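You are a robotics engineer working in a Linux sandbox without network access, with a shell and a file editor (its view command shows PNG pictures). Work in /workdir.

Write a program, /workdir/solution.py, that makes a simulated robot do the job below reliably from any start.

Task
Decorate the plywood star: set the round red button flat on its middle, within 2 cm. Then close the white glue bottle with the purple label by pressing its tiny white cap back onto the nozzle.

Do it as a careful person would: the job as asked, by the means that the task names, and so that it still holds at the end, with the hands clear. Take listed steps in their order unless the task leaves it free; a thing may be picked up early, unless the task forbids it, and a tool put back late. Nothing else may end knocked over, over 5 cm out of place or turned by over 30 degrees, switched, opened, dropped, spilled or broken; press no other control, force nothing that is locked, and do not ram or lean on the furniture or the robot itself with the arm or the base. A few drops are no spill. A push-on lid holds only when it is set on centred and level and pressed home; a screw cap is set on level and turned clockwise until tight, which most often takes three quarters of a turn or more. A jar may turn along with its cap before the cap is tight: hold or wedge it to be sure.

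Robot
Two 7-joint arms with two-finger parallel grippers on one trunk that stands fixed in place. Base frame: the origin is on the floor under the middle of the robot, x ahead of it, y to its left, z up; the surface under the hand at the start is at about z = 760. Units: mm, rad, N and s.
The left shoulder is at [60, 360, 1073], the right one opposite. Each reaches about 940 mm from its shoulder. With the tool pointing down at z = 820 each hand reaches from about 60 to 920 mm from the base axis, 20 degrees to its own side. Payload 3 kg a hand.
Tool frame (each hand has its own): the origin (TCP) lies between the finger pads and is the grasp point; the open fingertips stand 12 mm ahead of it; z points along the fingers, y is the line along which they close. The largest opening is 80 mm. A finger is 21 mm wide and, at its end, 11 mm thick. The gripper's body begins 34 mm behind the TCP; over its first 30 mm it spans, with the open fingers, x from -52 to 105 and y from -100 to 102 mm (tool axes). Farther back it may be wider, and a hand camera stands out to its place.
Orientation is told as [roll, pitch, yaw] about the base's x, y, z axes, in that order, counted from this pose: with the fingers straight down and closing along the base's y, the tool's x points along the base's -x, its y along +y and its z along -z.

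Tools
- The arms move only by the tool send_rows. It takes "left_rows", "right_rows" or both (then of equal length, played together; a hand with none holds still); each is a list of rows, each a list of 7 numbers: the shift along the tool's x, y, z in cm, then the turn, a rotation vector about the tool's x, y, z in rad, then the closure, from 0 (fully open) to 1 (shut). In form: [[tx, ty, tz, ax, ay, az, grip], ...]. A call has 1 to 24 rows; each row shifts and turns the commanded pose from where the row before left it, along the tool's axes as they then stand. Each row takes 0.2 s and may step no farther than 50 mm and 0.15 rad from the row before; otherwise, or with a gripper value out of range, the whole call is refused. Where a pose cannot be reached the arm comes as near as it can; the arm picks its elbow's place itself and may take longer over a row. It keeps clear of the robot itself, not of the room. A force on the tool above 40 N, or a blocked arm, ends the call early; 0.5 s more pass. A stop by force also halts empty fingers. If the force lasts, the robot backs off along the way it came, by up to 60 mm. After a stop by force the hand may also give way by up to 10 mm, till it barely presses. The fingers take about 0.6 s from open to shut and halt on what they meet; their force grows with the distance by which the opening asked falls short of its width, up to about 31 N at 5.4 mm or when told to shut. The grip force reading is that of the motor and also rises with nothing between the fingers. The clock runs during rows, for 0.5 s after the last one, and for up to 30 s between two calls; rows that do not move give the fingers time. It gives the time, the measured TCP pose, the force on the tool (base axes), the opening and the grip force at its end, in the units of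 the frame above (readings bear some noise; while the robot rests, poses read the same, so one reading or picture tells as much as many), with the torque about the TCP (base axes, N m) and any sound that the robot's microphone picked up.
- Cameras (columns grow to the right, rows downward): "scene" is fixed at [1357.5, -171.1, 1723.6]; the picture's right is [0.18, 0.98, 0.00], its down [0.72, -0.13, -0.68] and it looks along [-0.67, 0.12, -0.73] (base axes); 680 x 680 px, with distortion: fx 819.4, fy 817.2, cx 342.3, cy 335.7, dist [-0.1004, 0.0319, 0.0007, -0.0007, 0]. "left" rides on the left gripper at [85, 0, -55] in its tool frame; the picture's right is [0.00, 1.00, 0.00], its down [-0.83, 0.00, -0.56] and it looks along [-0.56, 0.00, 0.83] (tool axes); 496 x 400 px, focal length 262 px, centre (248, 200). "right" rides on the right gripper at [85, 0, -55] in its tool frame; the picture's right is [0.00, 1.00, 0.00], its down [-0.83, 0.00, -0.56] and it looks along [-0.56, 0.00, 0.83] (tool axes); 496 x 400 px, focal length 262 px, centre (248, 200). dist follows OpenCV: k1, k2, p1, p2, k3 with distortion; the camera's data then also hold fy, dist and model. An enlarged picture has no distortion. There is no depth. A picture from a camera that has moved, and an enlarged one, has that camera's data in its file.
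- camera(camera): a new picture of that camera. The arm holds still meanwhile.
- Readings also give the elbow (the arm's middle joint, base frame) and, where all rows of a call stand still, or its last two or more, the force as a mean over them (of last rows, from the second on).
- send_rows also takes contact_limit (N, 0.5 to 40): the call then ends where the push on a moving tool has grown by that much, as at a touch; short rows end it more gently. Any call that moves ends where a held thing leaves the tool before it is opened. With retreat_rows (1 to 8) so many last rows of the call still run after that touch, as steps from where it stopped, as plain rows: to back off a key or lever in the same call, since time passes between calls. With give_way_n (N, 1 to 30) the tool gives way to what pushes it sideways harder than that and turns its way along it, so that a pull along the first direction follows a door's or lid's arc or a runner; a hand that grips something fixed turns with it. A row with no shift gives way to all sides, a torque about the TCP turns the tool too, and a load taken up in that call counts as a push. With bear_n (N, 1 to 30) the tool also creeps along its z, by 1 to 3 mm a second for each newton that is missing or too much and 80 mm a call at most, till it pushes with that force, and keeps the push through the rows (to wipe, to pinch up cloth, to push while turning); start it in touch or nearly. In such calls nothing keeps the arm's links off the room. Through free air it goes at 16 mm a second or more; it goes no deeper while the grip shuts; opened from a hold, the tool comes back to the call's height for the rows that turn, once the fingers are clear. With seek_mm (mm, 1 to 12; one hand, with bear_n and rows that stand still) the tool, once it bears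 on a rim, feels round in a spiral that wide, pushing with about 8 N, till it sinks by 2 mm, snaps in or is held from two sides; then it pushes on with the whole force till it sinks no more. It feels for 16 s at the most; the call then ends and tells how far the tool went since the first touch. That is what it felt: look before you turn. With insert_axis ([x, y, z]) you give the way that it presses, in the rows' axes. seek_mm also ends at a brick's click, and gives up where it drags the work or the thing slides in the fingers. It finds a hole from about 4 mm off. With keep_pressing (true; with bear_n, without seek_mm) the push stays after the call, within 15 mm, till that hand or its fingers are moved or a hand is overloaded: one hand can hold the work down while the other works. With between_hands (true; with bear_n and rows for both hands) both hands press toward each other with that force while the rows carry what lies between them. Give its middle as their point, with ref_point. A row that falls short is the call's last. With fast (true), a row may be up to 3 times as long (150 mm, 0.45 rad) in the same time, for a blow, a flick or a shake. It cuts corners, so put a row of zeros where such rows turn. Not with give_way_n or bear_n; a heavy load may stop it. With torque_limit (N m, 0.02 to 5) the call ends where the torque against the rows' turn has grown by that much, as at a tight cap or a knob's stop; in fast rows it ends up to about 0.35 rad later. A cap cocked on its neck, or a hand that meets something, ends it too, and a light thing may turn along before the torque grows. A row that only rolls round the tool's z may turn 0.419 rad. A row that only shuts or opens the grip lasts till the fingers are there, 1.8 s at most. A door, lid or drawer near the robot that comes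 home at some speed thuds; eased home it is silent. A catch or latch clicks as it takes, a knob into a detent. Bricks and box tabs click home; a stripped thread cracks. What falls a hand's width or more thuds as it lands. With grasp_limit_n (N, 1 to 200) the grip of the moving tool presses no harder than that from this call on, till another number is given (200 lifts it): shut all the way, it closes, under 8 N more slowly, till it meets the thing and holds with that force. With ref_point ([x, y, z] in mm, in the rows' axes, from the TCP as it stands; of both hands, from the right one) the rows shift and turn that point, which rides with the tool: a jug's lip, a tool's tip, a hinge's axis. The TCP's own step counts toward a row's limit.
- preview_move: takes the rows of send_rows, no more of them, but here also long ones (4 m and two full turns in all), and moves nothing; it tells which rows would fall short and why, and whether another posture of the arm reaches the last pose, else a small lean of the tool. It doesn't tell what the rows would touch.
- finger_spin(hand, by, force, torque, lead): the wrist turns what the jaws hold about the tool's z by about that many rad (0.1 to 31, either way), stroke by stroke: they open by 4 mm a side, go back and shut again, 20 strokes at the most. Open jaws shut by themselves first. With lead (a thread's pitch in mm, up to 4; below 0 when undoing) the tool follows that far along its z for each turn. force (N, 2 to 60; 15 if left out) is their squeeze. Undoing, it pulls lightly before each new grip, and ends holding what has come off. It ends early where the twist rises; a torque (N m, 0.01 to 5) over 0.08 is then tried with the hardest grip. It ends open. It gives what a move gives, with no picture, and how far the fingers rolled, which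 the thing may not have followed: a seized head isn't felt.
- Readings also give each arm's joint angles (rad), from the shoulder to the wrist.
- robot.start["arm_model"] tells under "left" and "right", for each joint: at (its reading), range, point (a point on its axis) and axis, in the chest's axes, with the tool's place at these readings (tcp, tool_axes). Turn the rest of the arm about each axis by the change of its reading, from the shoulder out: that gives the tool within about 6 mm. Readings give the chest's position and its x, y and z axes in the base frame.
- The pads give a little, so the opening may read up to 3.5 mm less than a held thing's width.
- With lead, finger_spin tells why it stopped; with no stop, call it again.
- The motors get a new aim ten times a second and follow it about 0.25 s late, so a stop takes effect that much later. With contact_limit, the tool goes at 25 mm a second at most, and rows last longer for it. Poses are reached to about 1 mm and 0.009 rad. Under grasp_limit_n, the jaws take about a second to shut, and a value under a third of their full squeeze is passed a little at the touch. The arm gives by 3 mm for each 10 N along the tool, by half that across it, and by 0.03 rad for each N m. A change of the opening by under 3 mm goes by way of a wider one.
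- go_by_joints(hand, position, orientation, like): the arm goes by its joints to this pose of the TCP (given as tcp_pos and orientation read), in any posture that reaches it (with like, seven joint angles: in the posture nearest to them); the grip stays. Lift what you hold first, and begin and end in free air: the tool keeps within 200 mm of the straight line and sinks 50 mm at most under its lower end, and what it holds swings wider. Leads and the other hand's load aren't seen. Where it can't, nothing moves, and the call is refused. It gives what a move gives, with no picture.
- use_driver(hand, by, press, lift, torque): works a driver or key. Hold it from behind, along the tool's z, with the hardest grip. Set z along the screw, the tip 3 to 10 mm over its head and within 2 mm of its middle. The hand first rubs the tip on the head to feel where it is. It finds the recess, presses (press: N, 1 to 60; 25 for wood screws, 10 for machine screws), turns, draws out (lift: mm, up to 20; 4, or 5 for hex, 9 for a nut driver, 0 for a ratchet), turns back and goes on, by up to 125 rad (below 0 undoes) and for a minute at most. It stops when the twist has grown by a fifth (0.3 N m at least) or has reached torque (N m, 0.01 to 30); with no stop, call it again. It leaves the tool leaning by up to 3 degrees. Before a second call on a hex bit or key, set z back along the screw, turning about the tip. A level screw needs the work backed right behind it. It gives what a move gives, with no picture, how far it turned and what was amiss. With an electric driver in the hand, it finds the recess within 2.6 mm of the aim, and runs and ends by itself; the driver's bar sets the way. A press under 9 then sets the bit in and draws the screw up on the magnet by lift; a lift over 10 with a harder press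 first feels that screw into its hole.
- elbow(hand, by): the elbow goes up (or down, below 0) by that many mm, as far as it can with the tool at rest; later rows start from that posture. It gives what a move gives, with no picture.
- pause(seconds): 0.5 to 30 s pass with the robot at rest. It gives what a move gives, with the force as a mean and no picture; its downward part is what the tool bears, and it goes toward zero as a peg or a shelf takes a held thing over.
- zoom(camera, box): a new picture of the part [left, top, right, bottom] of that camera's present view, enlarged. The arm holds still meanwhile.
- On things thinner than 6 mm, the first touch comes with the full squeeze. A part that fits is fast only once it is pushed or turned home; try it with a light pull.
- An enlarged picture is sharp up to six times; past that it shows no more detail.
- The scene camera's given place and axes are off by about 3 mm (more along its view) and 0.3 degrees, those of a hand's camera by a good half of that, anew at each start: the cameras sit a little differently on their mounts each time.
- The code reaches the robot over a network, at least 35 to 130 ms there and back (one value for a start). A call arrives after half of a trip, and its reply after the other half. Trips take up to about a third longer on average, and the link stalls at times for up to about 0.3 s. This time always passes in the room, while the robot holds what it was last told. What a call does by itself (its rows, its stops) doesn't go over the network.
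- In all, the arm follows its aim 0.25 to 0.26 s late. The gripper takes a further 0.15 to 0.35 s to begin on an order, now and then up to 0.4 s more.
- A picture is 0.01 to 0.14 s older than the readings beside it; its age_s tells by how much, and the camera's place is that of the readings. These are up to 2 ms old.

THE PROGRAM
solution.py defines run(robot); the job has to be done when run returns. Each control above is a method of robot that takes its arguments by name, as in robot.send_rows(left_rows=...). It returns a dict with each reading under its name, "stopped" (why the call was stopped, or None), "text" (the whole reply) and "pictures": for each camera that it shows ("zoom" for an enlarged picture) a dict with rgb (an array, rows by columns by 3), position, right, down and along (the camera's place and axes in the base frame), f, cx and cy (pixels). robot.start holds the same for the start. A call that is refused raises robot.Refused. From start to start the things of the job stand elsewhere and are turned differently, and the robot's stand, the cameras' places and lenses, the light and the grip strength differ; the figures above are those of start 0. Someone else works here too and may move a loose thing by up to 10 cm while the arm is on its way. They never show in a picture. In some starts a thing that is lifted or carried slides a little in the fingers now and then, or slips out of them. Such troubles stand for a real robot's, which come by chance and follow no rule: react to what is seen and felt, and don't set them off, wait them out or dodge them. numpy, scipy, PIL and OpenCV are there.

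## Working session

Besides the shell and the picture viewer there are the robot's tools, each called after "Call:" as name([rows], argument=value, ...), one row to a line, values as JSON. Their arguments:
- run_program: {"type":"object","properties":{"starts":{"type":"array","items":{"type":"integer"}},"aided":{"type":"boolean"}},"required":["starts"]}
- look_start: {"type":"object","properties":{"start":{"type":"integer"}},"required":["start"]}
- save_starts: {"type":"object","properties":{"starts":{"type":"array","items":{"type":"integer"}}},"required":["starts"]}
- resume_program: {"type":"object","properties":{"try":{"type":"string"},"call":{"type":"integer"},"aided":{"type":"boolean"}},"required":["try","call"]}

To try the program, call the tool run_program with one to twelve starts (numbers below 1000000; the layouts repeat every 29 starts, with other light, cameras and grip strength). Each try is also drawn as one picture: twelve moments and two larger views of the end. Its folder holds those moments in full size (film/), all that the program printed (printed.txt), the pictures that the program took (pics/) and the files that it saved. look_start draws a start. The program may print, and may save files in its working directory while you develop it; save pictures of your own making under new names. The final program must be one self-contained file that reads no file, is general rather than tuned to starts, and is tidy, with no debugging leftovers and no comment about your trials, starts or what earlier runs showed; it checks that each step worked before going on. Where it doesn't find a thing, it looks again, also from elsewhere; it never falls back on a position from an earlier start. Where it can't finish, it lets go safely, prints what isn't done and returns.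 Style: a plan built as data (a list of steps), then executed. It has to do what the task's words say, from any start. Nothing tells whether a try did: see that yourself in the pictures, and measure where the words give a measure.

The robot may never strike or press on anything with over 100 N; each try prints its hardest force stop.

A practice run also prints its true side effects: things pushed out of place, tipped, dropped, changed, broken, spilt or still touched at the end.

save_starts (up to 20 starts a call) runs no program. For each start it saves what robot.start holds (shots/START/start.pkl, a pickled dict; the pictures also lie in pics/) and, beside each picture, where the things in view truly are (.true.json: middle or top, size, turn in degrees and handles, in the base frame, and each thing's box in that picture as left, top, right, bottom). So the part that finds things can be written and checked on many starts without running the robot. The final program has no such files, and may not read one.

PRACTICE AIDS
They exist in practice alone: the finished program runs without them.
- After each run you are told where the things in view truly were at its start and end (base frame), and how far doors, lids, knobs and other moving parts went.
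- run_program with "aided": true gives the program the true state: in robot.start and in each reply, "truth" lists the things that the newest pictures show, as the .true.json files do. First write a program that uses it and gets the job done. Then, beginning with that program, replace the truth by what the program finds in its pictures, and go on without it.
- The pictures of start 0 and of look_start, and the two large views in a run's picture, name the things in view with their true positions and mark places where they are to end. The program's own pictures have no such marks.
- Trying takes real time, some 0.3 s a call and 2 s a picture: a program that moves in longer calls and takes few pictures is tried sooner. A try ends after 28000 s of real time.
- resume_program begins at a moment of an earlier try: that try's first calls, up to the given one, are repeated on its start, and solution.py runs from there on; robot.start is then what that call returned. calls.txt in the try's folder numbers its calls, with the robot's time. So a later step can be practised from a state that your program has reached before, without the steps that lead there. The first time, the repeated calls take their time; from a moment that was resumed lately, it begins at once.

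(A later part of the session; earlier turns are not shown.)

```bash
cd /workdir && sed -n 1041,1530p solution.py
```

```text
        star = find_star(arm.camera.close_up(self.star, 70))
        if not star or spread(star.place, self.star) > 18:
            self.star_found = False
            raise Setback("the star is not where it was")
        self.star = self.button = star.place
        arm.move(at_height(self.star - 10 * arm.axes[:, 2], arm.aim[2]))
        self.set_down(arm, pinch_pose(self.star, self.star[2], spot.yaw, spot.lean)[2], BUTTON_HOLD)
        self.check_button(arm)

    def check_button(self, arm):
        view = arm.camera.close_up(self.star, 70)
        button, star = find_button(view, TABLE_Z + STAR_HEIGHT), find_star(view)
        self.button_set = bool(button and star and spread(button.place, star.place) < 12)
        if not self.button_set:
            raise Setback("the button does not lie flat on the middle of the star")

    def return_button(self):
        self.travel(self.right, self.grasp.tcp + 30 * UP, self.grasp.yaw, self.grasp.lean)
        self.set_down(self.right, self.grasp.tcp[2], BUTTON_HOLD)

    # ------------------------------------------------------------ the bottle

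    def note_bottle(self, foot):
        """The bottle is kept apart from the other tall things, since it moves."""
        self.bottle, self.tall = foot, self.tall[spread(self.tall, foot) > 35]

    def find_the_bottle(self):
        self.note_bottle(self.seek(find_bottle, "bottle", self.left, self.bottle))

    def see_bottle(self, yaw):
        """Bring the hand above the bottle and note where exactly it stands."""
        for _ in range(3):
            self.look_down(self.left, self.bottle, SAFE_Z, yaw)
            match = find_bottle(self.left.camera.close_up(self.bottle + 70 * UP, 75))
            if match and spread(match.place, self.bottle) < 25:
                return self.note_bottle(match.place)
            self.find_the_bottle()
        raise Setback("the bottle is not where it was")

    def track_clutter(self, goal):
        """The most clutter that the bottle's foot would pass over on its way to the goal."""
        track = np.linspace(self.bottle, goal, 16)[1:, None] + 0.9 * BOTTLE_FOOT
        return (self.ground.clutter(track) * (spread(track, self.bottle) > 28)).mean(axis=1).max()

    def carry_bottle(self, goal, lift):
        """Carry it by the collar, just clear of the table. Whatever happens, it is set down and let go."""
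        arm, collar = self.left, self.bottle + COLLAR_GRIP * UP
        arm.move(at_height(collar, SAFE_Z))
        if arm.move(collar, step=5, touch=5):
            raise Setback("the hand came down on the bottle")
        with suppress(Setback):
            arm.grip(25)
            arm.expect(COLLAR_HOLD)
            arm.move(arm.aim + lift * UP, step=2)
            arm.move(at_height(goal, arm.aim[2]), step=6)
        with suppress(Setback):
            arm.expect(COLLAR_HOLD)
            arm.feel_down(collar[2])
        self.bottle = at_height(arm.position, self.bottle[2])
        arm.open(COLLAR_HOLD.opening)
        self.rise(arm, SAFE_Z)

    def move_bottle(self, goal, lift):
        """The fingers close along the way, so that they keep the bottle upright should its foot drag."""
        arm, yaw, near_enough = self.left, self.left.yaw, 6.0
        arm.open(COLLAR_HOLD.opening)
        for _ in range(8):
            if spread(self.bottle, goal) > near_enough:
                yaws = arm.yaws((self.bottle + goal) / 2, azimuth(goal - self.bottle) + 90, 180)
                yaw = min(yaws, key=lambda option: abs(option - arm.yaw))
            self.see_bottle(yaw)
            if spread(self.bottle, goal) < near_enough:
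                return
            if abs((goal - self.bottle) @ heading(yaw)) < 12:
                self.carry_bottle(goal, lift)
                near_enough = 11.0
        raise Setback("the bottle did not get to its place")

    def suits_capping(self, foot):
        return (self.left.reaches(at_height(foot, SAFE_Z), 0, 0)
                and self.right.reaches(watching_place(foot), SIDE_YAW, WATCH_LEAN, spare=5)
                and self.room(capping_place(foot) - 30 * UP, *SIDE_TURN[-1], with_bottle=False) > 15)

    def make_room(self):
        """Choose how to take the cap, and move the bottle if it stands in the way of that."""
        self.grasp = self.choose_cap_grasp()
        hand = self.grasp.tcp, tool_frame(self.grasp.yaw, self.grasp.lean)
        if bottle_gap(self.bottle, *hand) > 8 and self.suits_capping(self.bottle):
            return
        options = []
        for spot in level_grid(self.bottle, 160, 8.0, self.bottle[2]).reshape(-1, 3):
            gap = bottle_gap(spot, *hand)
            passing = spread(np.linspace(self.bottle, spot, 30), self.cap.place).min()
            if gap > 17 and spread(spot, self.star) > 75 and passing > min(spread(self.bottle, self.cap.place) - 1, 32):
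                cost = spread(spot, self.bottle) / 60 + spread(spot, self.left.shoulder) / 100 + max(0, 25 - gap) / 15
                cost += 25 * self.ground.clutter(spot + BOTTLE_FOOT).mean() + 25 * self.track_clutter(spot)
                options.append((cost, spot))
        for _, spot in sorted(options, key=lambda option: option[0]):
            if self.suits_capping(spot):
                lift = 4.0 if self.track_clutter(spot) < 0.06 else 14.0
                self.way_back.append((self.bottle, lift))
                return self.move_bottle(spot, lift)
        raise Setback("there is no free place for the bottle")

    def return_bottle(self):
        while self.way_back:
            self.move_bottle(*self.way_back[-1])
            self.way_back.pop()

    # ------------------------------------------------------------ getting hold of the cap

    def overview(self, middle, turn):
        yaw = self.left.bearing(middle) + turn
        self.look_down(self.left, middle - 30 * heading(yaw), LOOK_Z, yaw)
        return self.left.camera.close_up(middle, 125)

    def cap_guesses(self, overview, centre):
        """Specks that may be the cap: near the centre, wherever the table has changed, then all around."""
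        def freshest(spots, count):
            return sorted(filter(self.left.serves, spots), key=lambda spot: count_near(self.blanks, spot, 8))[:count]

        yield from freshest(likely_spots(overview, centre), 3)
        self.clear_hands()
        yield from freshest(changed_spots(self.scene.picture(), self.scene.first, centre, 450), 6)
        yield from freshest(likely_spots(self.overview(centre, 0), centre), 4)
        for middle in (centre + 200 * heading(a) for a in range(0, 360, 60)):
            if self.left.serves(middle):
                yield from freshest(likely_spots(self.overview(middle, 0), middle), 2)

    def see_cap(self, place):
        """Look closely at a speck, from a side where the bottle does not hide it."""
        arm = self.left
        wanted = arm.yaw if arm.reaches(at_height(place, SAFE_Z), 0, 0) else arm.bearing(place)
        if spread(place, self.bottle) < 70:
            wanted = azimuth(self.bottle - place)
        with suppress(Setback):
            self.scan_once(arm, place, within=220)
            yaw = max(arm.yaws(place, 0, 10, 125), key=lambda option: heading(option) @ heading(wanted))
            self.look_down(arm, place, SAFE_Z, yaw)
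            return find_cap(arm.camera.close_up(place, 30), place, self.level_at(place), self.leeway)
        return None

    def find_the_cap(self):
        centre = at_height(self.bottle if self.cap_last_at is None else self.cap_last_at, TABLE_Z)
        earlier = len(self.blanks)
        self.left.open(80)
        views = self.scan(self.left, (centre + self.bottle) / 2) + [self.overview(centre, -150)]
        for guess in self.cap_guesses(views[-1], centre):
            if count_near(self.blanks[earlier:], guess, 6):
                continue
            cap = self.see_cap(guess)
            if cap and not count_near(self.decoys, cap.place, 8) and len(self.snags_at(cap.place)) < 6:
                if cap.axis @ at_height(cap.place - self.bottle, 0) < 0:
                    cap.axis = -cap.axis
                if spread(cap.place, centre) > 100:
                    views += self.scan(self.left, cap.place)
                self.cap, self.ground = cap, Ground(views, (cap.place + self.bottle) / 2, 280, self.bottle)
                return
            self.blanks.append(guess)
        self.decoys, self.leeway = [], min(self.leeway + 0.06, 0.12)
        raise Setback("the cap is nowhere to be seen")

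    def capping_grasp(self, place, closed_end, most_twist=156):
        """The grasp across a lying cap that has its closed end towards the camera; the bottle may have to move."""
        yaws = self.left.yaws(place, azimuth(-closed_end), 360, most_twist)
        return self.choose_grasp(self.left, place, yaws, (0,), with_bottle=False)

    def choose_cap_grasp(self):
        """The grasp for capping; failing that, any hold good enough to move the cap."""
        arm, cap = self.left, self.cap
        grasp = not cap.upright and len(self.snags_at(cap.place)) < 2 and self.capping_grasp(cap.place, cap.axis)
        if grasp:
            grasp.for_capping = True
            return grasp
        leans = TIPPING_LEANS if cap.upright else (0, 15, -15, -27, -38)
        for every in (15,) if cap.upright else (90, 15):
            yaws = arm.yaws(cap.place, azimuth(cap.axis), every)
            for with_bottle in (True, False):
                grasp = self.choose_grasp(arm, cap.place, yaws, leans, CAP_HOLD.opening, self.ground, with_bottle)
                if grasp:
                    return grasp
        raise Setback("the hand cannot get at the cap")

    def hover_over_cap(self):
        """Look at the cap from just above, in the chosen grasp; tells whether its open end faces the camera."""
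        arm = self.left
        arm.open(CAP_HOLD.opening)
        self.hover(arm, self.cap.place, 36)
        view = arm.camera.close_up(self.cap.place, 22)
        cap = find_cap(view, self.cap.place, self.level_at(self.cap.place), self.leeway, like=self.cap)
        if not cap:
            self.decoys.append(self.cap.place)
            raise Setback("what looked like the cap does not look so from close by")
        self.cap, self.cap_last_at = cap, cap.place
        return self.grasp.for_capping and shows_bore(view, cap)

    def pick_cap(self):
        if self.hover_over_cap():
            self.cap.axis = -self.cap.axis
            self.make_room()
            if self.hover_over_cap():
                self.snags.append(Snag(self.cap.place, self.grasp.yaw, TABLE_Z))
                raise Setback("both ends of the cap look open")
        yaw = self.grasp.yaw
        if not self.grasp.for_capping:
            self.pinch(self.left, self.cap.place, yaw, ANY_CAP_HOLD)
            raise Setback("the cap has to be laid down and taken again")
        self.pinch(self.left, self.cap.place, yaw + (azimuth(-self.cap.axis) - yaw + 180) % 360 - 180, CAP_HOLD)

    def bare_spots(self, centre, half, pitch):
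        """Places around the centre, the nearest ones on bare dark ground first."""
        spots, table = level_grid(centre, half, pitch, TABLE_Z + 1).reshape(-1, 3), self.scene.first
        costs = spread(spots, centre) / 150 + 20 * self.ground.clutter(spots[:, None] + 1.2 * BOTTLE_FOOT).mean(axis=1)
        costs += table.read(table.rgb, spots)[0].min(axis=1) / table.brightest + 9 * (spread(spots, self.star) < 80)
        return spots[np.argsort(costs)]

    def resting_poses(self):
        """Places and poses to lay the held cap on its side so that it can be taken well, whichever end is open."""
        arm, taken = self.left, self.grasp
        lean = sum(TIPPING_LEANS) - taken.lean if self.cap.upright else 0.0
        skew = 0.0 if self.cap.upright else azimuth(self.cap.axis) - taken.yaw
        for spot in self.bare_spots(arm.aim, 192, 12.0):
            if arm.reaches(spot, 0, 0, spare=40) and not self.snags_at(spot):
                yaws = [yaw for yaw in arm.yaws(spot, taken.yaw, 15, 145)
                        if all(self.capping_grasp(spot, heading(yaw + skew + end), 140) for end in (0, 180))]
                pose = self.choose_grasp(arm, spot, yaws, (lean,))
                if pose:
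                    yield spot, pose

    def lay_cap_down(self):
        arm, options = self.left, list(islice(self.resting_poses(), 40))
        if not options:
            raise Setback("there is no free place to lay the cap")
        low_ways = (option for option in options if self.passable(arm.stance, option[1].stance, LOW_Z))
        spot, pose = next(low_ways, options[0])
        self.cap_at_nozzle, self.cap_last_at = False, spot
        self.snags.append(Snag(spot, pose.yaw, TABLE_Z))
        self.travel(arm, pose.tcp + 30 * UP, pose.yaw, pose.lean, lowest=LOW_Z)
        self.set_down(arm, pose.tcp[2], CAP_HOLD)
        self.snags.pop()

    # ------------------------------------------------------------ closing the bottle

    def watch_bottle(self):
        """Point the right camera at the nozzle, following the bottle if it has been moved."""
        if not self.left.sideways:
            self.retire(self.left)
        self.right.open(80)
        for _ in range(3):
            self.right.move(watching_place(self.bottle), SIDE_YAW, WATCH_LEAN)
            match = find_bottle(self.right.camera.picture(), least=0.25)
            if not match or not self.suits_capping(match.place) and spread(match.place, self.bottle) > 15:
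                break
            moved = spread(match.place, self.bottle)
            self.note_bottle(match.place)
            if moved < 15:
                return
        raise Setback("the bottle is not where it was")

    def carry_cap(self):
        """Carry it low and well inside the table, turn it mouth down and bring it over the nozzle."""
        arm = self.left
        try:
            arm.grip(25)
            for *place, yaw, lean in self.low_route(arm, self.bottle + 100 * heading(SIDE_YAW), SIDE_YAW - 180):
                arm.move(at_height(place, LOW_Z), yaw, lean, step=20)
            beside = at_height(self.bottle + 60 * heading(SIDE_YAW), TURN_Z)
            self.travel(arm, beside, *SIDE_TURN[0], lowest=TURN_Z)
            for yaw, lean in SIDE_TURN[1:]:
                arm.expect(CAP_HOLD)
                arm.move(beside, yaw, lean)
            arm.expect(CAP_HOLD)
            self.watch_bottle()
            self.cap_at_nozzle, arm.heard = True, ""
            if arm.move(capping_place(self.bottle), step=5, touch=4):
                raise Setback("the hand met the bottle")
            arm.expect(CAP_HOLD)
        finally:
            self.cap_last_at = arm.position

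    def measure_cap(self, cameras):
        """The held cap and the bottle's foot, from pictures made to agree on where the nozzle is."""
        arm, views, expected, foot = self.left, [], [], None
        arm.expect(CAP_HOLD)
        for camera in cameras:
            view = camera.close_up(self.bottle + (BOTTLE_HEIGHT + 7) * UP, 30 if camera.arm is self.right else 25)
            spans = [11 * heading(SIDE_YAW + 90), 11 * heading(SIDE_YAW)]
            nozzle = match_shape([view], NOZZLE, self.bottle, spans, 0.6)
            if nozzle.score < 0.2:
                raise Setback("the nozzle is not under the cap")
            foot = nozzle.place if foot is None else foot
            view.eye += foot - nozzle.place
            views.append(view)
            expected.append(arm.position + 7 * arm.axes[:, 2] + foot - nozzle.place)
        cap = find_held_cap(views, expected, arm.axes)
        if not cap:
            raise Setback("the cap is not seen in the fingers")
        if len(views) > 1 and shows_bore(views[1], cap):
            raise Setback("the cap is held with its mouth up")
        return cap, foot

    def aim_cap(self):
        """Make the cap upright and centre its mouth over the nozzle. Gives the TCP at which the two would meet."""
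        arm = self.left
        cap, foot = self.measure_cap([self.right.camera])
        across = heading(SIDE_YAW + 90)
        arm.settle(arm.position + across * ((foot - cap.place) @ across))
        for _ in range(5):
            cap, foot = self.measure_cap([self.right.camera, self.left.camera])
            tilt = math.degrees(math.asin(cap.axis @ heading(SIDE_YAW)))
            lean = float(np.clip(arm.lean + tilt, -96, -55))
            if abs(arm.lean + tilt - lean) > 14:
                raise Setback("the cap sits askew in the fingers")
            if abs(lean - arm.lean) > 7:
                arm.move(arm.aim + 3 * UP, lean=lean)
                continue
            miss = foot + BOTTLE_HEIGHT * UP - (cap.place - CAP_LENGTH / 2 * cap.axis)
            if spread(miss, 0) < 2.0:
                return arm.position + miss
            arm.settle(arm.position + miss + 18 * UP)
        raise Setback("the cap does not come to rest over the nozzle")

    @property
    def snapped(self):
        return "snap" in self.left.heard

    def push_down(self, home):
        """Press in short rows, harder each time, till the cap is heard to snap; then take the load off."""
        arm = self.left
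        for force in (10, 14, 18, 24):
            if not self.snapped:
                arm.move(at_height(arm.aim, home - 2 - 0.45 * force), step=0.5, touch=force)
        arm.ease_off(0.6)

    def press_cap(self):
        arm = self.left
        for _ in range(4):
            meeting = self.aim_cap()
            arm.settle(meeting + 2.5 * UP)
            if not arm.move(arm.aim - 7 * UP, step=0.6, touch=2):
                break
            arm.move(arm.aim + 16 * UP, step=4)
        else:
            raise Setback("the cap keeps landing on its rim")
        try:
            self.push_down(meeting[2] - (BOTTLE_HEIGHT + CAP_LENGTH / 2 - CAP_HOME))
        finally:
            arm.open(14)
            arm.open(30)
            arm.move(arm.aim + 45 * heading(SIDE_YAW), step=10)
            arm.move(arm.aim + 70 * UP)

    def press_from_above(self):
        """Press a cap that only sits on the nozzle with the tips of the shut fingers."""
        arm = self.left
        self.see_bottle(arm.bearing(self.bottle))
        home = self.bottle + (CAP_HOME + CAP_LENGTH / 2 + FINGER_LENGTH) * UP
        arm.grip(25)
        arm.settle(at_height(home, SAFE_Z))
        arm.heard = ""
        arm.move(at_height(arm.aim, home[2] + 10), step=2, touch=3)
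        self.push_down(home[2])

    def cap_height(self):
        self.watch_bottle()
        view = self.right.camera.close_up(self.bottle + 110 * UP, 30)
        return find_cap_on(view, self.bottle, leeway=0.2 if self.snapped else 0.0)

    def confirm_cap(self):
        """The cap must be seen low on the nozzle, and have snapped or withstood a firm press."""
        for presses in range(4):
            height = self.cap_height()
            if height is None:
                self.cap_at_nozzle = False
                raise Setback("the cap is not on the nozzle")
            if height < 1.5 and (self.snapped or presses > 1):
                self.capped = True
                return
            self.press_from_above()
        raise Setback("the cap does not go home")

    def look_over(self):
        self.look_down(self.left, self.star, SAFE_Z)
        self.star_found = False
        self.check_button(self.left)


# ---------------------------------------------------------------- the plan


@dataclass(frozen=True)
class Step:
    """After a setback the plan resumes at the step `back_to`; steps that are not `due` are passed over."""
    name: str
    action: Callable
    due: Callable = lambda job: True
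    back_to: str = ""
    tries: int = 4


def star_is_wanted(job):
    return not (job.button_set or job.star_found)


def button_is_wanted(job):
    return not (job.button_set or job.right.holds)


def holds_button(job):
    return job.right.holds


def cap_is_wanted(job):
    return not job.cap_at_nozzle


def holds_cap(job):
    return job.left.holds


def bottle_is_open(job):
    return not job.capped


BUTTON_ANEW, CAP_ANEW = "find the star", "lay down a badly held cap"
PLAN = [
    Step(BUTTON_ANEW, Job.find_the_star, star_is_wanted, BUTTON_ANEW),
    Step("find the button", Job.find_the_button, button_is_wanted, BUTTON_ANEW),
    Step("pick up the button", Job.pick_button, button_is_wanted, BUTTON_ANEW, tries=15),
    Step("set the button on the star", Job.set_button, holds_button, BUTTON_ANEW, tries=12),
    Step(CAP_ANEW, Job.lay_cap_down, holds_cap, CAP_ANEW, tries=8),
    Step("find the bottle", Job.find_the_bottle, back_to=CAP_ANEW),
    Step("find the cap", Job.find_the_cap, cap_is_wanted, CAP_ANEW, tries=5),
    Step("make room beside the cap", Job.make_room, cap_is_wanted, CAP_ANEW, tries=6),
    Step("pick up the cap", Job.pick_cap, cap_is_wanted, CAP_ANEW, tries=20),
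    Step("bring the cap over the nozzle", Job.carry_cap, holds_cap, CAP_ANEW, tries=12),
    Step("press the cap on", Job.press_cap, holds_cap, CAP_ANEW, tries=10),
    Step("make sure that the cap is home", Job.confirm_cap, bottle_is_open, CAP_ANEW, tries=10),
    Step("put the bottle back", Job.return_bottle, back_to=CAP_ANEW),
    Step("look the work over", Job.look_over, back_to=BUTTON_ANEW),
    Step("take the hands clear", Job.clear_hands, back_to="take the hands clear"),
]
GIVING_UP = [
    Step("lay the button down", Job.return_button, holds_button),
    Step("lay the cap down", Job.lay_cap_down, holds_cap),
    Step("put the bottle back", Job.return_bottle),
    Step("take the hands clear", Job.clear_hands),
]


def attempt(step, job, robot):
    try:
        if step.due(job):
            step.action(job)
        return True
    except (Setback, robot.Refused) as trouble:
        print(f"Could not {step.name}: {trouble}.")
        job.left.take_stock()
        job.right.take_stock()
        return False


def run(robot):
    job, setbacks, index = Job(robot), Counter(), 0
    names = [step.name for step in PLAN]
    while index < len(PLAN):
        step = PLAN[index]
        if attempt(step, job, robot):
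            index += 1
            continue
        setbacks[step.name] += 1
        if setbacks[step.name] == step.tries:
            print(f"Giving up on the step: {step.name}.")
            for last_step in GIVING_UP:
                attempt(last_step, job, robot)
            break
        index = names.index(step.back_to)
    print("The button lies on the star." if job.button_set else "Not done: the button is not set on the star.")
    print("The glue bottle is closed." if job.capped else "Not done: the glue bottle is not closed.")
```

Call:
run_program(starts=[132,133,134,135,136,137,138,139,140,141,142,143], aided=false)

```text
start 132: the program ran to its end; ended at 247 s after 147 calls; force stops 0; side effects: none; picture: runs/036_start132/film.png
truly, at the start (base frame, mm): button middle [647.0, -221.0, 762.0], turned 144.0 degrees; plywood star middle [757.0, -83.0, 763.0], turned -32.0 degrees; glue bottle middle [719.0, 79.0, 823.0], turned 60.0 degrees; stud pot lid middle [572.0, -239.0, 764.0], turned -90.0 degrees; stud pot middle [522.0, -184.0, 769.0], turned -90.0 degrees; gift tag middle [570.0, -335.0, 761.0], turned -84.0 degrees; tweezers leaf middle [558.0, -73.0, 767.0], turned to -0.0 degrees (shut 0.0, open 5.0); tweezers middle [558.0, -64.0, 767.0], turned -35.0 degrees; gift tag middle [675.0, -335.0, 761.0], turned -94.0 degrees; embossing folder middle [584.0, -480.0, 822.0], turned to -0.0 degrees (shut 0.0, open 100.0); press bed middle [595.0, -480.0, 816.0], slid to 0.0 (shut 0.0, open 172.0); postal scale tare button middle [751.0, -305.0, 779.0], slid to -0.0 (shut 0.0, open 2.0); pick-up tool cap middle [544.0, -10.0, 768.0], turned -20.0 degrees; elf right thigh middle [616.0, 229.0, 763.0], turned to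 0.0 degrees (shut 0.0, open 40.0); elf right lower leg middle [561.0, 204.0, 763.0], turned to 0.0 degrees (shut 0.0, open 45.0); cutting mat middle [550.0, 200.0, 761.0], turned -90.0 degrees
truly, at the end (base frame, mm): button middle [757.0, -86.0, 767.0], turned 104.0 degrees; plywood star middle [757.0, -83.0, 763.0], turned -32.0 degrees; glue bottle middle [718.0, 80.0, 823.0], turned 57.0 degrees; embossing folder middle [584.0, -480.0, 822.0], turned to -0.0 degrees (shut 0.0, open 100.0); press bed middle [595.0, -480.0, 816.0], slid to 0.0 (shut 0.0, open 172.0); ball stylus middle [426.0, 508.0, 767.0], turned -128.0 degrees; pencil middle [295.0, -480.0, 764.0], turned -82.0 degrees; eraser middle [360.0, -590.0, 766.0], turned -20.0 degrees; press crank middle [680.0, -504.0, 848.0], turned to 0.0 degrees (shut 0.0, open 1080.0); gift tag middle [570.0, -335.0, 761.0], turned -84.0 degrees; elf left lower leg middle [530.0, 299.0, 763.0], turned to -0.0 degrees (shut 0.0, open -45.0); embossing press middle [680.0, -480.0, 818.0], turned -90.0 degrees; elf left thigh middle [595.0, 301.0, 763.0], turned to -0.0 degrees (shut 0.0, open -40.0); elf left forearm middle [654.0, 386.0, 763.0], turned to -0.0 degrees (shut 0.0, open -80.0); stud pot lid middle [572.0, -239.0, 764.0], turned -90.0 degrees; gift tag middle [675.0, -335.0, 761.0], turned -94.0 degrees
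truly, parts that move: tweezers leaf turns from 0 (shut) to 5 (open) degrees: -0 at the start, -0 to -0 on the way, -0 at the end; embossing folder turns from 0 (shut) to 100 (open) degrees: -0 at the start, -0 to -0 on the way, -0 at the end; press bed slides from 0 (shut) to 172 (open) mm: 0 at the start, 0 to 0 on the way, 0 at the end; postal scale tare button slides from 0 (shut) to 2 (open) mm: -0 at the start, -0 to -0 on the way, -0 at the end; elf right thigh turns from 0 (shut) to 40 (open) degrees: 0 at the start, 0 to 0 on the way, 0 at the end; elf right lower leg turns from 0 (shut) to 45 (open) degrees: 0 at the start, 0 to 0 on the way, 0 at the end; elf left lower leg turns from 0 (shut) to -45 (open) degrees: -0 at the start, -0 to -0 on the way, -0 at the end; press crank turns from 0 (shut) to 1080 (open) degrees: 0 at the start, 0 to 0 on the way, 0 at the end
The button lies on the star.
The glue bottle is closed.

start 133: the program ran to its end; ended at 253 s after 160 calls; force stops 0; side effects: none; picture: runs/036_start133/film.png
truly, at the start (base frame, mm): button middle [577.0, -141.0, 762.0], turned -160.0 degrees; plywood star middle [700.0, -22.0, 763.0], turned -18.0 degrees; glue bottle middle [719.0, 129.0, 823.0], turned 60.0 degrees; cutting mat middle [550.0, 250.0, 761.0], turned -90.0 degrees; elf right lower leg middle [561.0, 254.0, 763.0], turned to 0.0 degrees (shut 0.0, open 45.0); white card middle [559.0, 106.0, 762.0]; pick-up tool middle [562.0, 90.0, 768.0], turned -20.0 degrees; elf left lower leg middle [530.0, 349.0, 763.0], turned to -0.0 degrees (shut 0.0, open -45.0); stud pot middle [522.0, -134.0, 769.0], turned -90.0 degrees; elf right thigh middle [616.0, 279.0, 763.0], turned to 0.0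 degrees (shut 0.0, open 40.0); stud pot lid middle [572.0, -189.0, 764.0], turned -90.0 degrees; pick-up tool cap middle [544.0, 40.0, 768.0], turned -20.0 degrees; elf left thigh middle [595.0, 351.0, 763.0], turned to -0.0 degrees (shut 0.0, open -40.0); gift tag middle [570.0, -285.0, 761.0], turned -84.0 degrees; embossing folder middle [584.0, -430.0, 822.0], turned to -0.0 degrees (shut 0.0, open 100.0); tweezers middle [558.0, -14.0, 767.0], turned -35.0 degrees
truly, at the end (base frame, mm): button middle [699.0, -26.0, 767.0], turned -158.0 degrees; plywood star middle [700.0, -22.0, 763.0], turned -18.0 degrees; glue bottle middle [723.0, 130.0, 823.0], turned 61.0 degrees; embossing folder middle [584.0, -430.0, 822.0], turned to -0.0 degrees (shut 0.0, open 100.0); press bed middle [595.0, -430.0, 816.0], slid to 0.0 (shut 0.0, open 172.0); eraser middle [360.0, -540.0, 766.0], turned -20.0 degrees; ball stylus middle [426.0, 558.0, 767.0], turned -128.0 degrees; pencil middle [295.0, -430.0, 764.0], turned -82.0 degrees; press crank middle [680.0, -454.0, 848.0], turned to 0.0 degrees (shut 0.0, open 1080.0); elf left lower leg middle [530.0, 349.0, 763.0], turned to -0.0 degrees (shut 0.0, open -45.0); elf left thigh middle [595.0, 351.0, 763.0], turned to -0.0 degrees (shut 0.0, open -40.0); embossing press middle [680.0, -430.0, 818.0], turned -90.0 degrees; gift tag middle [570.0, -285.0, 761.0], turned -84.0 degrees; elf left forearm middle [654.0, 436.0, 763.0], turned to -0.0 degrees (shut 0.0, open -80.0); cutting mat middle [550.0, 250.0, 761.0], turned -90.0 degrees; elf right lower leg middle [561.0, 254.0, 763.0], turned to 0.0 degrees (shut 0.0, open 45.0)
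truly, parts that move: elf right lower leg turns from 0 (shut) to 45 (open) degrees: 0 at the start, 0 to 0 on the way, 0 at the end; elf left lower leg turns from 0 (shut) to -45 (open) degrees: -0 at the start, -0 to -0 on the way, -0 at the end; elf right thigh turns from 0 (shut) to 40 (open) degrees: 0 at the start, 0 to 0 on the way, 0 at the end; elf left thigh turns from 0 (shut) to -40 (open) degrees: -0 at the start, -0 to -0 on the way, -0 at the end; embossing folder turns from 0 (shut) to 100 (open) degrees: -0 at the start, -0 to -0 on the way, -0 at the end; elf left forearm turns from 0 (shut) to -80 (open) degrees: -0 at the start, -0 to -0 on the way, -0 at the end; tweezers leaf turns from 0 (shut) to 5 (open) degrees: -0 at the start, -0 to -0 on the way, -0 at the end; postal scale tare button slides from 0 (shut) to 2 (open) mm: -0 at the start, -0 to -0 on the way, -0 at the end
Could not pick up the button: the button is not where it was.
The button lies on the star.
The glue bottle is closed.

start 134: the program ran to its end; ended at 248 s after 146 calls; force stops 0; side effects: none; picture: runs/036_start134/film.png
truly, at the start (base frame, mm): button middle [640.0, -122.0, 762.0], turned -148.0 degrees; plywood star middle [794.0, 2.0, 763.0], turned -166.0 degrees; glue bottle middle [769.0, 129.0, 823.0], turned 60.0 degrees; stud pot middle [572.0, -134.0, 769.0], turned -90.0 degrees; stud pot lid middle [622.0, -189.0, 764.0], turned -90.0 degrees; gift tag middle [620.0, -285.0, 761.0], turned -84.0 degrees; tweezers leaf middle [608.0, -23.0, 767.0], turned to -0.0 degrees (shut 0.0, open 5.0); tweezers middle [608.0, -14.0, 767.0], turned -35.0 degrees; elf right lower leg middle [611.0, 254.0, 763.0], turned to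 0.0 degrees (shut 0.0, open 45.0); cutting mat middle [600.0, 250.0, 761.0], turned -90.0 degrees; elf left lower leg middle [580.0, 349.0, 763.0], turned to -0.0 degrees (shut 0.0, open -45.0); embossing folder middle [634.0, -430.0, 822.0], turned to -0.0 degrees (shut 0.0, open 100.0); gift tag middle [725.0, -285.0, 761.0], turned -94.0 degrees; elf right thigh middle [666.0, 279.0, 763.0], turned to 0.0 degrees (shut 0.0, open 40.0); elf left thigh middle [645.0, 351.0, 763.0], turned to -0.0 degrees (shut 0.0, open -40.0); press bed middle [645.0, -430.0, 816.0], slid to 0.0 (shut 0.0, open 172.0)
truly, at the end (base frame, mm): button middle [792.0, 8.0, 767.0], turned -178.0 degrees; plywood star middle [794.0, 2.0, 763.0], turned -166.0 degrees; glue bottle middle [768.0, 130.0, 823.0], turned 60.0 degrees; eraser middle [410.0, -540.0, 766.0], turned -20.0 degrees; pencil middle [345.0, -430.0, 764.0], turned -82.0 degrees; embossing folder middle [634.0, -430.0, 822.0], turned to -0.0 degrees (shut 0.0, open 100.0); press bed middle [645.0, -430.0, 816.0], slid to 0.0 (shut 0.0, open 172.0); elf left lower leg middle [580.0, 349.0, 763.0], turned to -0.0 degrees (shut 0.0, open -45.0); press crank middle [730.0, -454.0, 848.0], turned to 0.0 degrees (shut 0.0, open 1080.0); elf left thigh middle [645.0, 351.0, 763.0], turned to -0.0 degrees (shut 0.0, open -40.0); gift tag middle [620.0, -285.0, 761.0], turned -84.0 degrees; cutting mat middle [600.0, 250.0, 761.0], turned -90.0 degrees; elf right lower leg middle [611.0, 254.0, 763.0], turned to 0.0 degrees (shut 0.0, open 45.0); embossing press middle [730.0, -430.0, 818.0], turned -90.0 degrees; elf left forearm middle [704.0, 436.0, 763.0], turned to -0.0 degrees (shut 0.0, open -80.0); elf right thigh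 middle [666.0, 279.0, 763.0], turned to 0.0 degrees (shut 0.0, open 40.0)
truly, parts that move: tweezers leaf turns from 0 (shut) to 5 (open) degrees: -0 at the start, -0 to -0 on the way, -0 at the end; elf right lower leg turns from 0 (shut) to 45 (open) degrees: 0 at the start, 0 to 0 on the way, 0 at the end; elf left lower leg turns from 0 (shut) to -45 (open) degrees: -0 at the start, -0 to -0 on the way, -0 at the end; embossing folder turns from 0 (shut) to 100 (open) degrees: -0 at the start, -0 to -0 on the way, -0 at the end; elf right thigh turns from 0 (shut) to 40 (open) degrees: 0 at the start, 0 to 0 on the way, 0 at the end; elf left thigh turns from 0 (shut) to -40 (open) degrees: -0 at the start, -0 to -0 on the way, -0 at the end; press bed slides from 0 (shut) to 172 (open) mm: 0 at the start, 0 to 0 on the way, 0 at the end; postal scale tare button slides from 0 (shut) to 2 (open) mm: -0 at the start, -0 to -0 on the way, -0 at the end
The button lies on the star.
The glue bottle is closed.

start 135: the program ran to its end; ended at 510 s after 328 calls; force stops 0; side effects: none; picture: runs/036_start135/film.png
truly, at the start (base frame, mm): button middle [661.0, -131.0, 762.0], turned -25.0 degrees; plywood star middle [738.0, 28.0, 763.0], turned 96.0 degrees; glue bottle middle [719.0, 179.0, 823.0], turned 60.0 degrees; cutting mat middle [550.0, 300.0, 761.0], turned -90.0 degrees; elf right lower leg middle [561.0, 304.0, 763.0], turned to 0.0 degrees (shut 0.0, open 45.0); press crank middle [680.0, -404.0, 848.0], turned to 0.0 degrees (shut 0.0, open 1080.0); elf left lower leg middle [530.0, 399.0, 763.0], turned to -0.0 degrees (shut 0.0, open -45.0); white card middle [559.0, 156.0, 762.0]; elf right thigh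 middle [616.0, 329.0, 763.0], turned to 0.0 degrees (shut 0.0, open 40.0); embossing folder middle [584.0, -380.0, 822.0], turned to -0.0 degrees (shut 0.0, open 100.0); pick-up tool middle [562.0, 140.0, 768.0], turned -20.0 degrees; press bed middle [595.0, -380.0, 816.0], slid to 0.0 (shut 0.0, open 172.0); postal scale tare button middle [751.0, -205.0, 779.0], slid to -0.0 (shut 0.0, open 2.0); elf left thigh middle [595.0, 401.0, 763.0], turned to -0.0 degrees (shut 0.0, open -40.0); gift tag middle [675.0, -235.0, 761.0], turned -94.0 degrees; embossing press middle [680.0, -380.0, 818.0], turned -90.0 degrees
truly, at the end (base frame, mm): button middle [739.0, 27.0, 767.0], turned -79.0 degrees; plywood star middle [738.0, 28.0, 763.0], turned 96.0 degrees; glue bottle middle [719.0, 178.0, 823.0], turned 60.0 degrees; embossing folder middle [584.0, -380.0, 822.0], turned to -0.0 degrees (shut 0.0, open 100.0); press bed middle [595.0, -380.0, 816.0], slid to 0.0 (shut 0.0, open 172.0); eraser middle [360.0, -490.0, 766.0], turned -20.0 degrees; elf left lower leg middle [530.0, 399.0, 763.0], turned to -0.0 degrees (shut 0.0, open -45.0); press crank middle [680.0, -404.0, 848.0], turned to 0.0 degrees (shut 0.0, open 1080.0); pencil middle [295.0, -380.0, 764.0], turned -82.0 degrees; elf left thigh middle [595.0, 401.0, 763.0], turned to -0.0 degrees (shut 0.0, open -40.0); cutting mat middle [550.0, 300.0, 761.0], turned -90.0 degrees; elf right lower leg middle [561.0, 304.0, 763.0], turned to 0.0 degrees (shut 0.0, open 45.0); embossing press middle [680.0, -380.0, 818.0], turned -90.0 degrees; elf right thigh middle [616.0, 329.0, 763.0], turned to 0.0 degrees (shut 0.0, open 40.0); elf left forearm middle [654.0, 486.0, 763.0], turned to -0.0 degrees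 (shut 0.0, open -80.0); gift tag middle [570.0, -235.0, 761.0], turned -84.0 degrees
truly, parts that move: elf right lower leg turns from 0 (shut) to 45 (open) degrees: 0 at the start, 0 to 0 on the way, 0 at the end; press crank turns from 0 (shut) to 1080 (open) degrees: 0 at the start, 0 to 0 on the way, 0 at the end; elf left lower leg turns from 0 (shut) to -45 (open) degrees: -0 at the start, -0 to -0 on the way, -0 at the end; elf right thigh turns from 0 (shut) to 40 (open) degrees: 0 at the start, 0 to 0 on the way, 0 at the end; embossing folder turns from 0 (shut) to 100 (open) degrees: -0 at the start, -0 to -0 on the way, -0 at the end; press bed slides from 0 (shut) to 172 (open) mm: 0 at the start, 0 to 0 on the way, 0 at the end; postal scale tare button slides from 0 (shut) to 2 (open) mm: -0 at the start, -0 to -0 on the way, -0 at the end; elf left thigh turns from 0 (shut) to -40 (open) degrees: -0 at the start, -0 to -0 on the way, -0 at the end
Could not set the button on the star: stopped in row 6 (right hand): the held thing left the tool; the commanded pose is now the measured one.
Could not set the button on the star: stopped in row 6 (right hand): the held thing left the tool; the commanded pose is now the measured one.
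Could not bring the cap over the nozzle: stopped in row 9 (left hand): the held thing left the tool; the commanded pose is now the measured one.
The button lies on the star.
The glue bottle is closed.

start 136: the program ran to its end; ended at 295 s after 181 calls; force stops 1, the hardest at 40 N; side effects: none; picture: runs/036_start136/film.png
truly, at the start (base frame, mm): button middle [477.0, -288.0, 762.0], turned -172.0 degrees; plywood star middle [683.0, -85.0, 763.0], turned 63.0 degrees; glue bottle middle [719.0, 79.0, 823.0], turned 60.0 degrees; cutting mat middle [550.0, 200.0, 761.0], turned -90.0 degrees; elf right lower leg middle [561.0, 204.0, 763.0], turned to 0.0 degrees (shut 0.0, open 45.0); elf left lower leg middle [530.0, 299.0, 763.0], turned to -0.0 degrees (shut 0.0, open -45.0); press crank middle [680.0, -504.0, 848.0], turned to 0.0 degrees (shut 0.0, open 1080.0); embossing folder middle [584.0, -480.0, 822.0], turned to -0.0 degrees (shut 0.0, open 100.0); press bed middle [595.0, -480.0, 816.0], slid to 0.0 (shut 0.0, open 172.0); elf right thigh middle [616.0, 229.0, 763.0], turned to 0.0 degrees (shut 0.0, open 40.0); stud pot lid middle [572.0, -239.0, 764.0], turned -90.0 degrees; elf left thigh middle [595.0, 301.0, 763.0], turned to -0.0 degrees (shut 0.0, open -40.0); gift tag middle [570.0, -335.0, 761.0], turned -84.0 degrees; postal scale tare button middle [751.0, -305.0, 779.0], slid to -0.0 (shut 0.0, open 2.0); gift tag middle [675.0, -335.0, 761.0], turned -94.0 degrees; white card middle [559.0, 56.0, 762.0]
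truly, at the end (base frame, mm): button middle [687.0, -85.0, 767.0], turned -172.0 degrees; plywood star middle [683.0, -85.0, 763.0], turned 63.0 degrees; glue bottle middle [718.0, 77.0, 823.0], turned 60.0 degrees; embossing folder middle [584.0, -480.0, 822.0], turned to -0.0 degrees (shut 0.0, open 100.0); press bed middle [595.0, -480.0, 816.0], slid to 0.0 (shut 0.0, open 172.0); pencil middle [295.0, -480.0, 764.0], turned -82.0 degrees; eraser middle [360.0, -590.0, 766.0], turned -20.0 degrees; press crank middle [680.0, -504.0, 848.0], turned to 0.0 degrees (shut 0.0, open 1080.0); gift tag middle [570.0, -335.0, 761.0], turned -84.0 degrees; elf left lower leg middle [530.0, 299.0, 763.0], turned to -0.0 degrees (shut 0.0, open -45.0); embossing press middle [680.0, -480.0, 818.0], turned -90.0 degrees; elf left thigh middle [595.0, 301.0, 763.0], turned to -0.0 degrees (shut 0.0, open -40.0); elf left forearm middle [654.0, 386.0, 763.0], turned to -0.0 degrees (shut 0.0, open -80.0); stud pot lid middle [572.0, -239.0, 764.0], turned -90.0 degrees; gift tag middle [675.0, -335.0, 761.0], turned -94.0 degrees; stud pot middle [522.0, -184.0, 769.0], turned -90.0 degrees
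truly, parts that move: elf right lower leg turns from 0 (shut) to 45 (open) degrees: 0 at the start, 0 to 0 on the way, 0 at the end; elf left lower leg turns from 0 (shut) to -45 (open) degrees: -0 at the start, -0 to -0 on the way, -0 at the end; press crank turns from 0 (shut) to 1080 (open) degrees: 0 at the start, 0 to 0 on the way, 0 at the end; embossing folder turns from 0 (shut) to 100 (open) degrees: -0 at the start, -0 to -0 on the way, -0 at the end; press bed slides from 0 (shut) to 172 (open) mm: 0 at the start, 0 to 0 on the way, 0 at the end; elf right thigh turns from 0 (shut) to 40 (open) degrees: 0 at the start, 0 to 0 on the way, 0 at the end; elf left thigh turns from 0 (shut) to -40 (open) degrees: -0 at the start, -0 to -0 on the way, -0 at the end; postal scale tare button slides from 0 (shut) to 2 (open) mm: -0 at the start, -0 to -0 on the way, -0 at the end
Could not pick up the button: the fingers missed the button.
The button lies on the star.
The glue bottle is closed.

start 137: the program ran to its end; ended at 358 s after 213 calls; force stops 0; side effects: none; picture: runs/036_start137/film.png
truly, at the start (base frame, mm): button middle [679.0, -130.0, 762.0], turned -137.0 degrees; plywood star middle [749.0, 20.0, 763.0], turned -32.0 degrees; glue bottle middle [719.0, 129.0, 823.0], turned 60.0 degrees; stud pot middle [522.0, -134.0, 769.0], turned -90.0 degrees; stud pot lid middle [572.0, -189.0, 764.0], turned -90.0 degrees; tweezers leaf middle [558.0, -23.0, 767.0], turned to -0.0 degrees (shut 0.0, open 5.0); tweezers middle [558.0, -14.0, 767.0], turned -35.0 degrees; elf left lower leg middle [530.0, 349.0, 763.0], turned to -0.0 degrees (shut 0.0, open -45.0); elf right lower leg middle [561.0, 254.0, 763.0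], turned to 0.0 degrees (shut 0.0, open 45.0); cutting mat middle [550.0, 250.0, 761.0], turned -90.0 degrees; elf left thigh middle [595.0, 351.0, 763.0], turned to -0.0 degrees (shut 0.0, open -40.0); elf right thigh middle [616.0, 279.0, 763.0], turned to 0.0 degrees (shut 0.0, open 40.0); pick-up tool cap middle [544.0, 40.0, 768.0], turned -20.0 degrees; gift tag middle [570.0, -285.0, 761.0], turned -84.0 degrees; gift tag middle [675.0, -285.0, 761.0], turned -94.0 degrees; pick-up tool middle [562.0, 90.0, 768.0], turned -20.0 degrees
truly, at the end (base frame, mm): button middle [746.0, 16.0, 767.0], turned 123.0 degrees; plywood star middle [749.0, 20.0, 763.0], turned -32.0 degrees; glue bottle middle [719.0, 133.0, 823.0], turned 60.0 degrees; embossing folder middle [584.0, -430.0, 822.0], turned to -0.0 degrees (shut 0.0, open 100.0); press bed middle [595.0, -430.0, 816.0], slid to 0.0 (shut 0.0, open 172.0); eraser middle [360.0, -540.0, 766.0], turned -20.0 degrees; press crank middle [680.0, -454.0, 848.0], turned to 0.0 degrees (shut 0.0, open 1080.0); elf left lower leg middle [530.0, 349.0, 763.0], turned to -0.0 degrees (shut 0.0, open -45.0); elf left thigh middle [595.0, 351.0, 763.0], turned to -0.0 degrees (shut 0.0, open -40.0); embossing press middle [680.0, -430.0, 818.0], turned -90.0 degrees; gift tag middle [570.0, -285.0, 761.0], turned -84.0 degrees; elf left forearm middle [654.0, 436.0, 763.0], turned to -0.0 degrees (shut 0.0, open -80.0); cutting mat middle [550.0, 250.0, 761.0], turned -90.0 degrees; elf right lower leg middle [561.0, 254.0, 763.0], turned to 0.0 degrees (shut 0.0, open 45.0); elf right thigh middle [616.0, 279.0, 763.0], turned to 0.0 degrees (shut 0.0, open 40.0); elf left upper arm middle [704.0, 409.0, 763.0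], turned to 0.0 degrees (shut 0.0, open -60.0)
truly, parts that move: tweezers leaf turns from 0 (shut) to 5 (open) degrees: -0 at the start, -0 to -0 on the way, -0 at the end; elf left lower leg turns from 0 (shut) to -45 (open) degrees: -0 at the start, -0 to -0 on the way, -0 at the end; elf right lower leg turns from 0 (shut) to 45 (open) degrees: 0 at the start, 0 to 0 on the way, 0 at the end; elf left thigh turns from 0 (shut) to -40 (open) degrees: -0 at the start, -0 to -0 on the way, -0 at the end; elf right thigh turns from 0 (shut) to 40 (open) degrees: 0 at the start, 0 to 0 on the way, 0 at the end; postal scale tare button slides from 0 (shut) to 2 (open) mm: -0 at the start, -0 to -0 on the way, -0 at the end; dial turns from 0 (shut) to 355 (open) degrees: 0 at the start, 0 to 0 on the way, 0 at the end; elf left forearm turns from 0 (shut) to -80 (open) degrees: -0 at the start, -0 to -0 on the way, -0 at the end
Could not pick up the cap: what looked like the cap does not look so from close by.
The button lies on the star.
The glue bottle is closed.

start 138: the program ran to its end; ended at 582 s after 346 calls; force stops 0; side effects: none; picture: runs/036_start138/film.png
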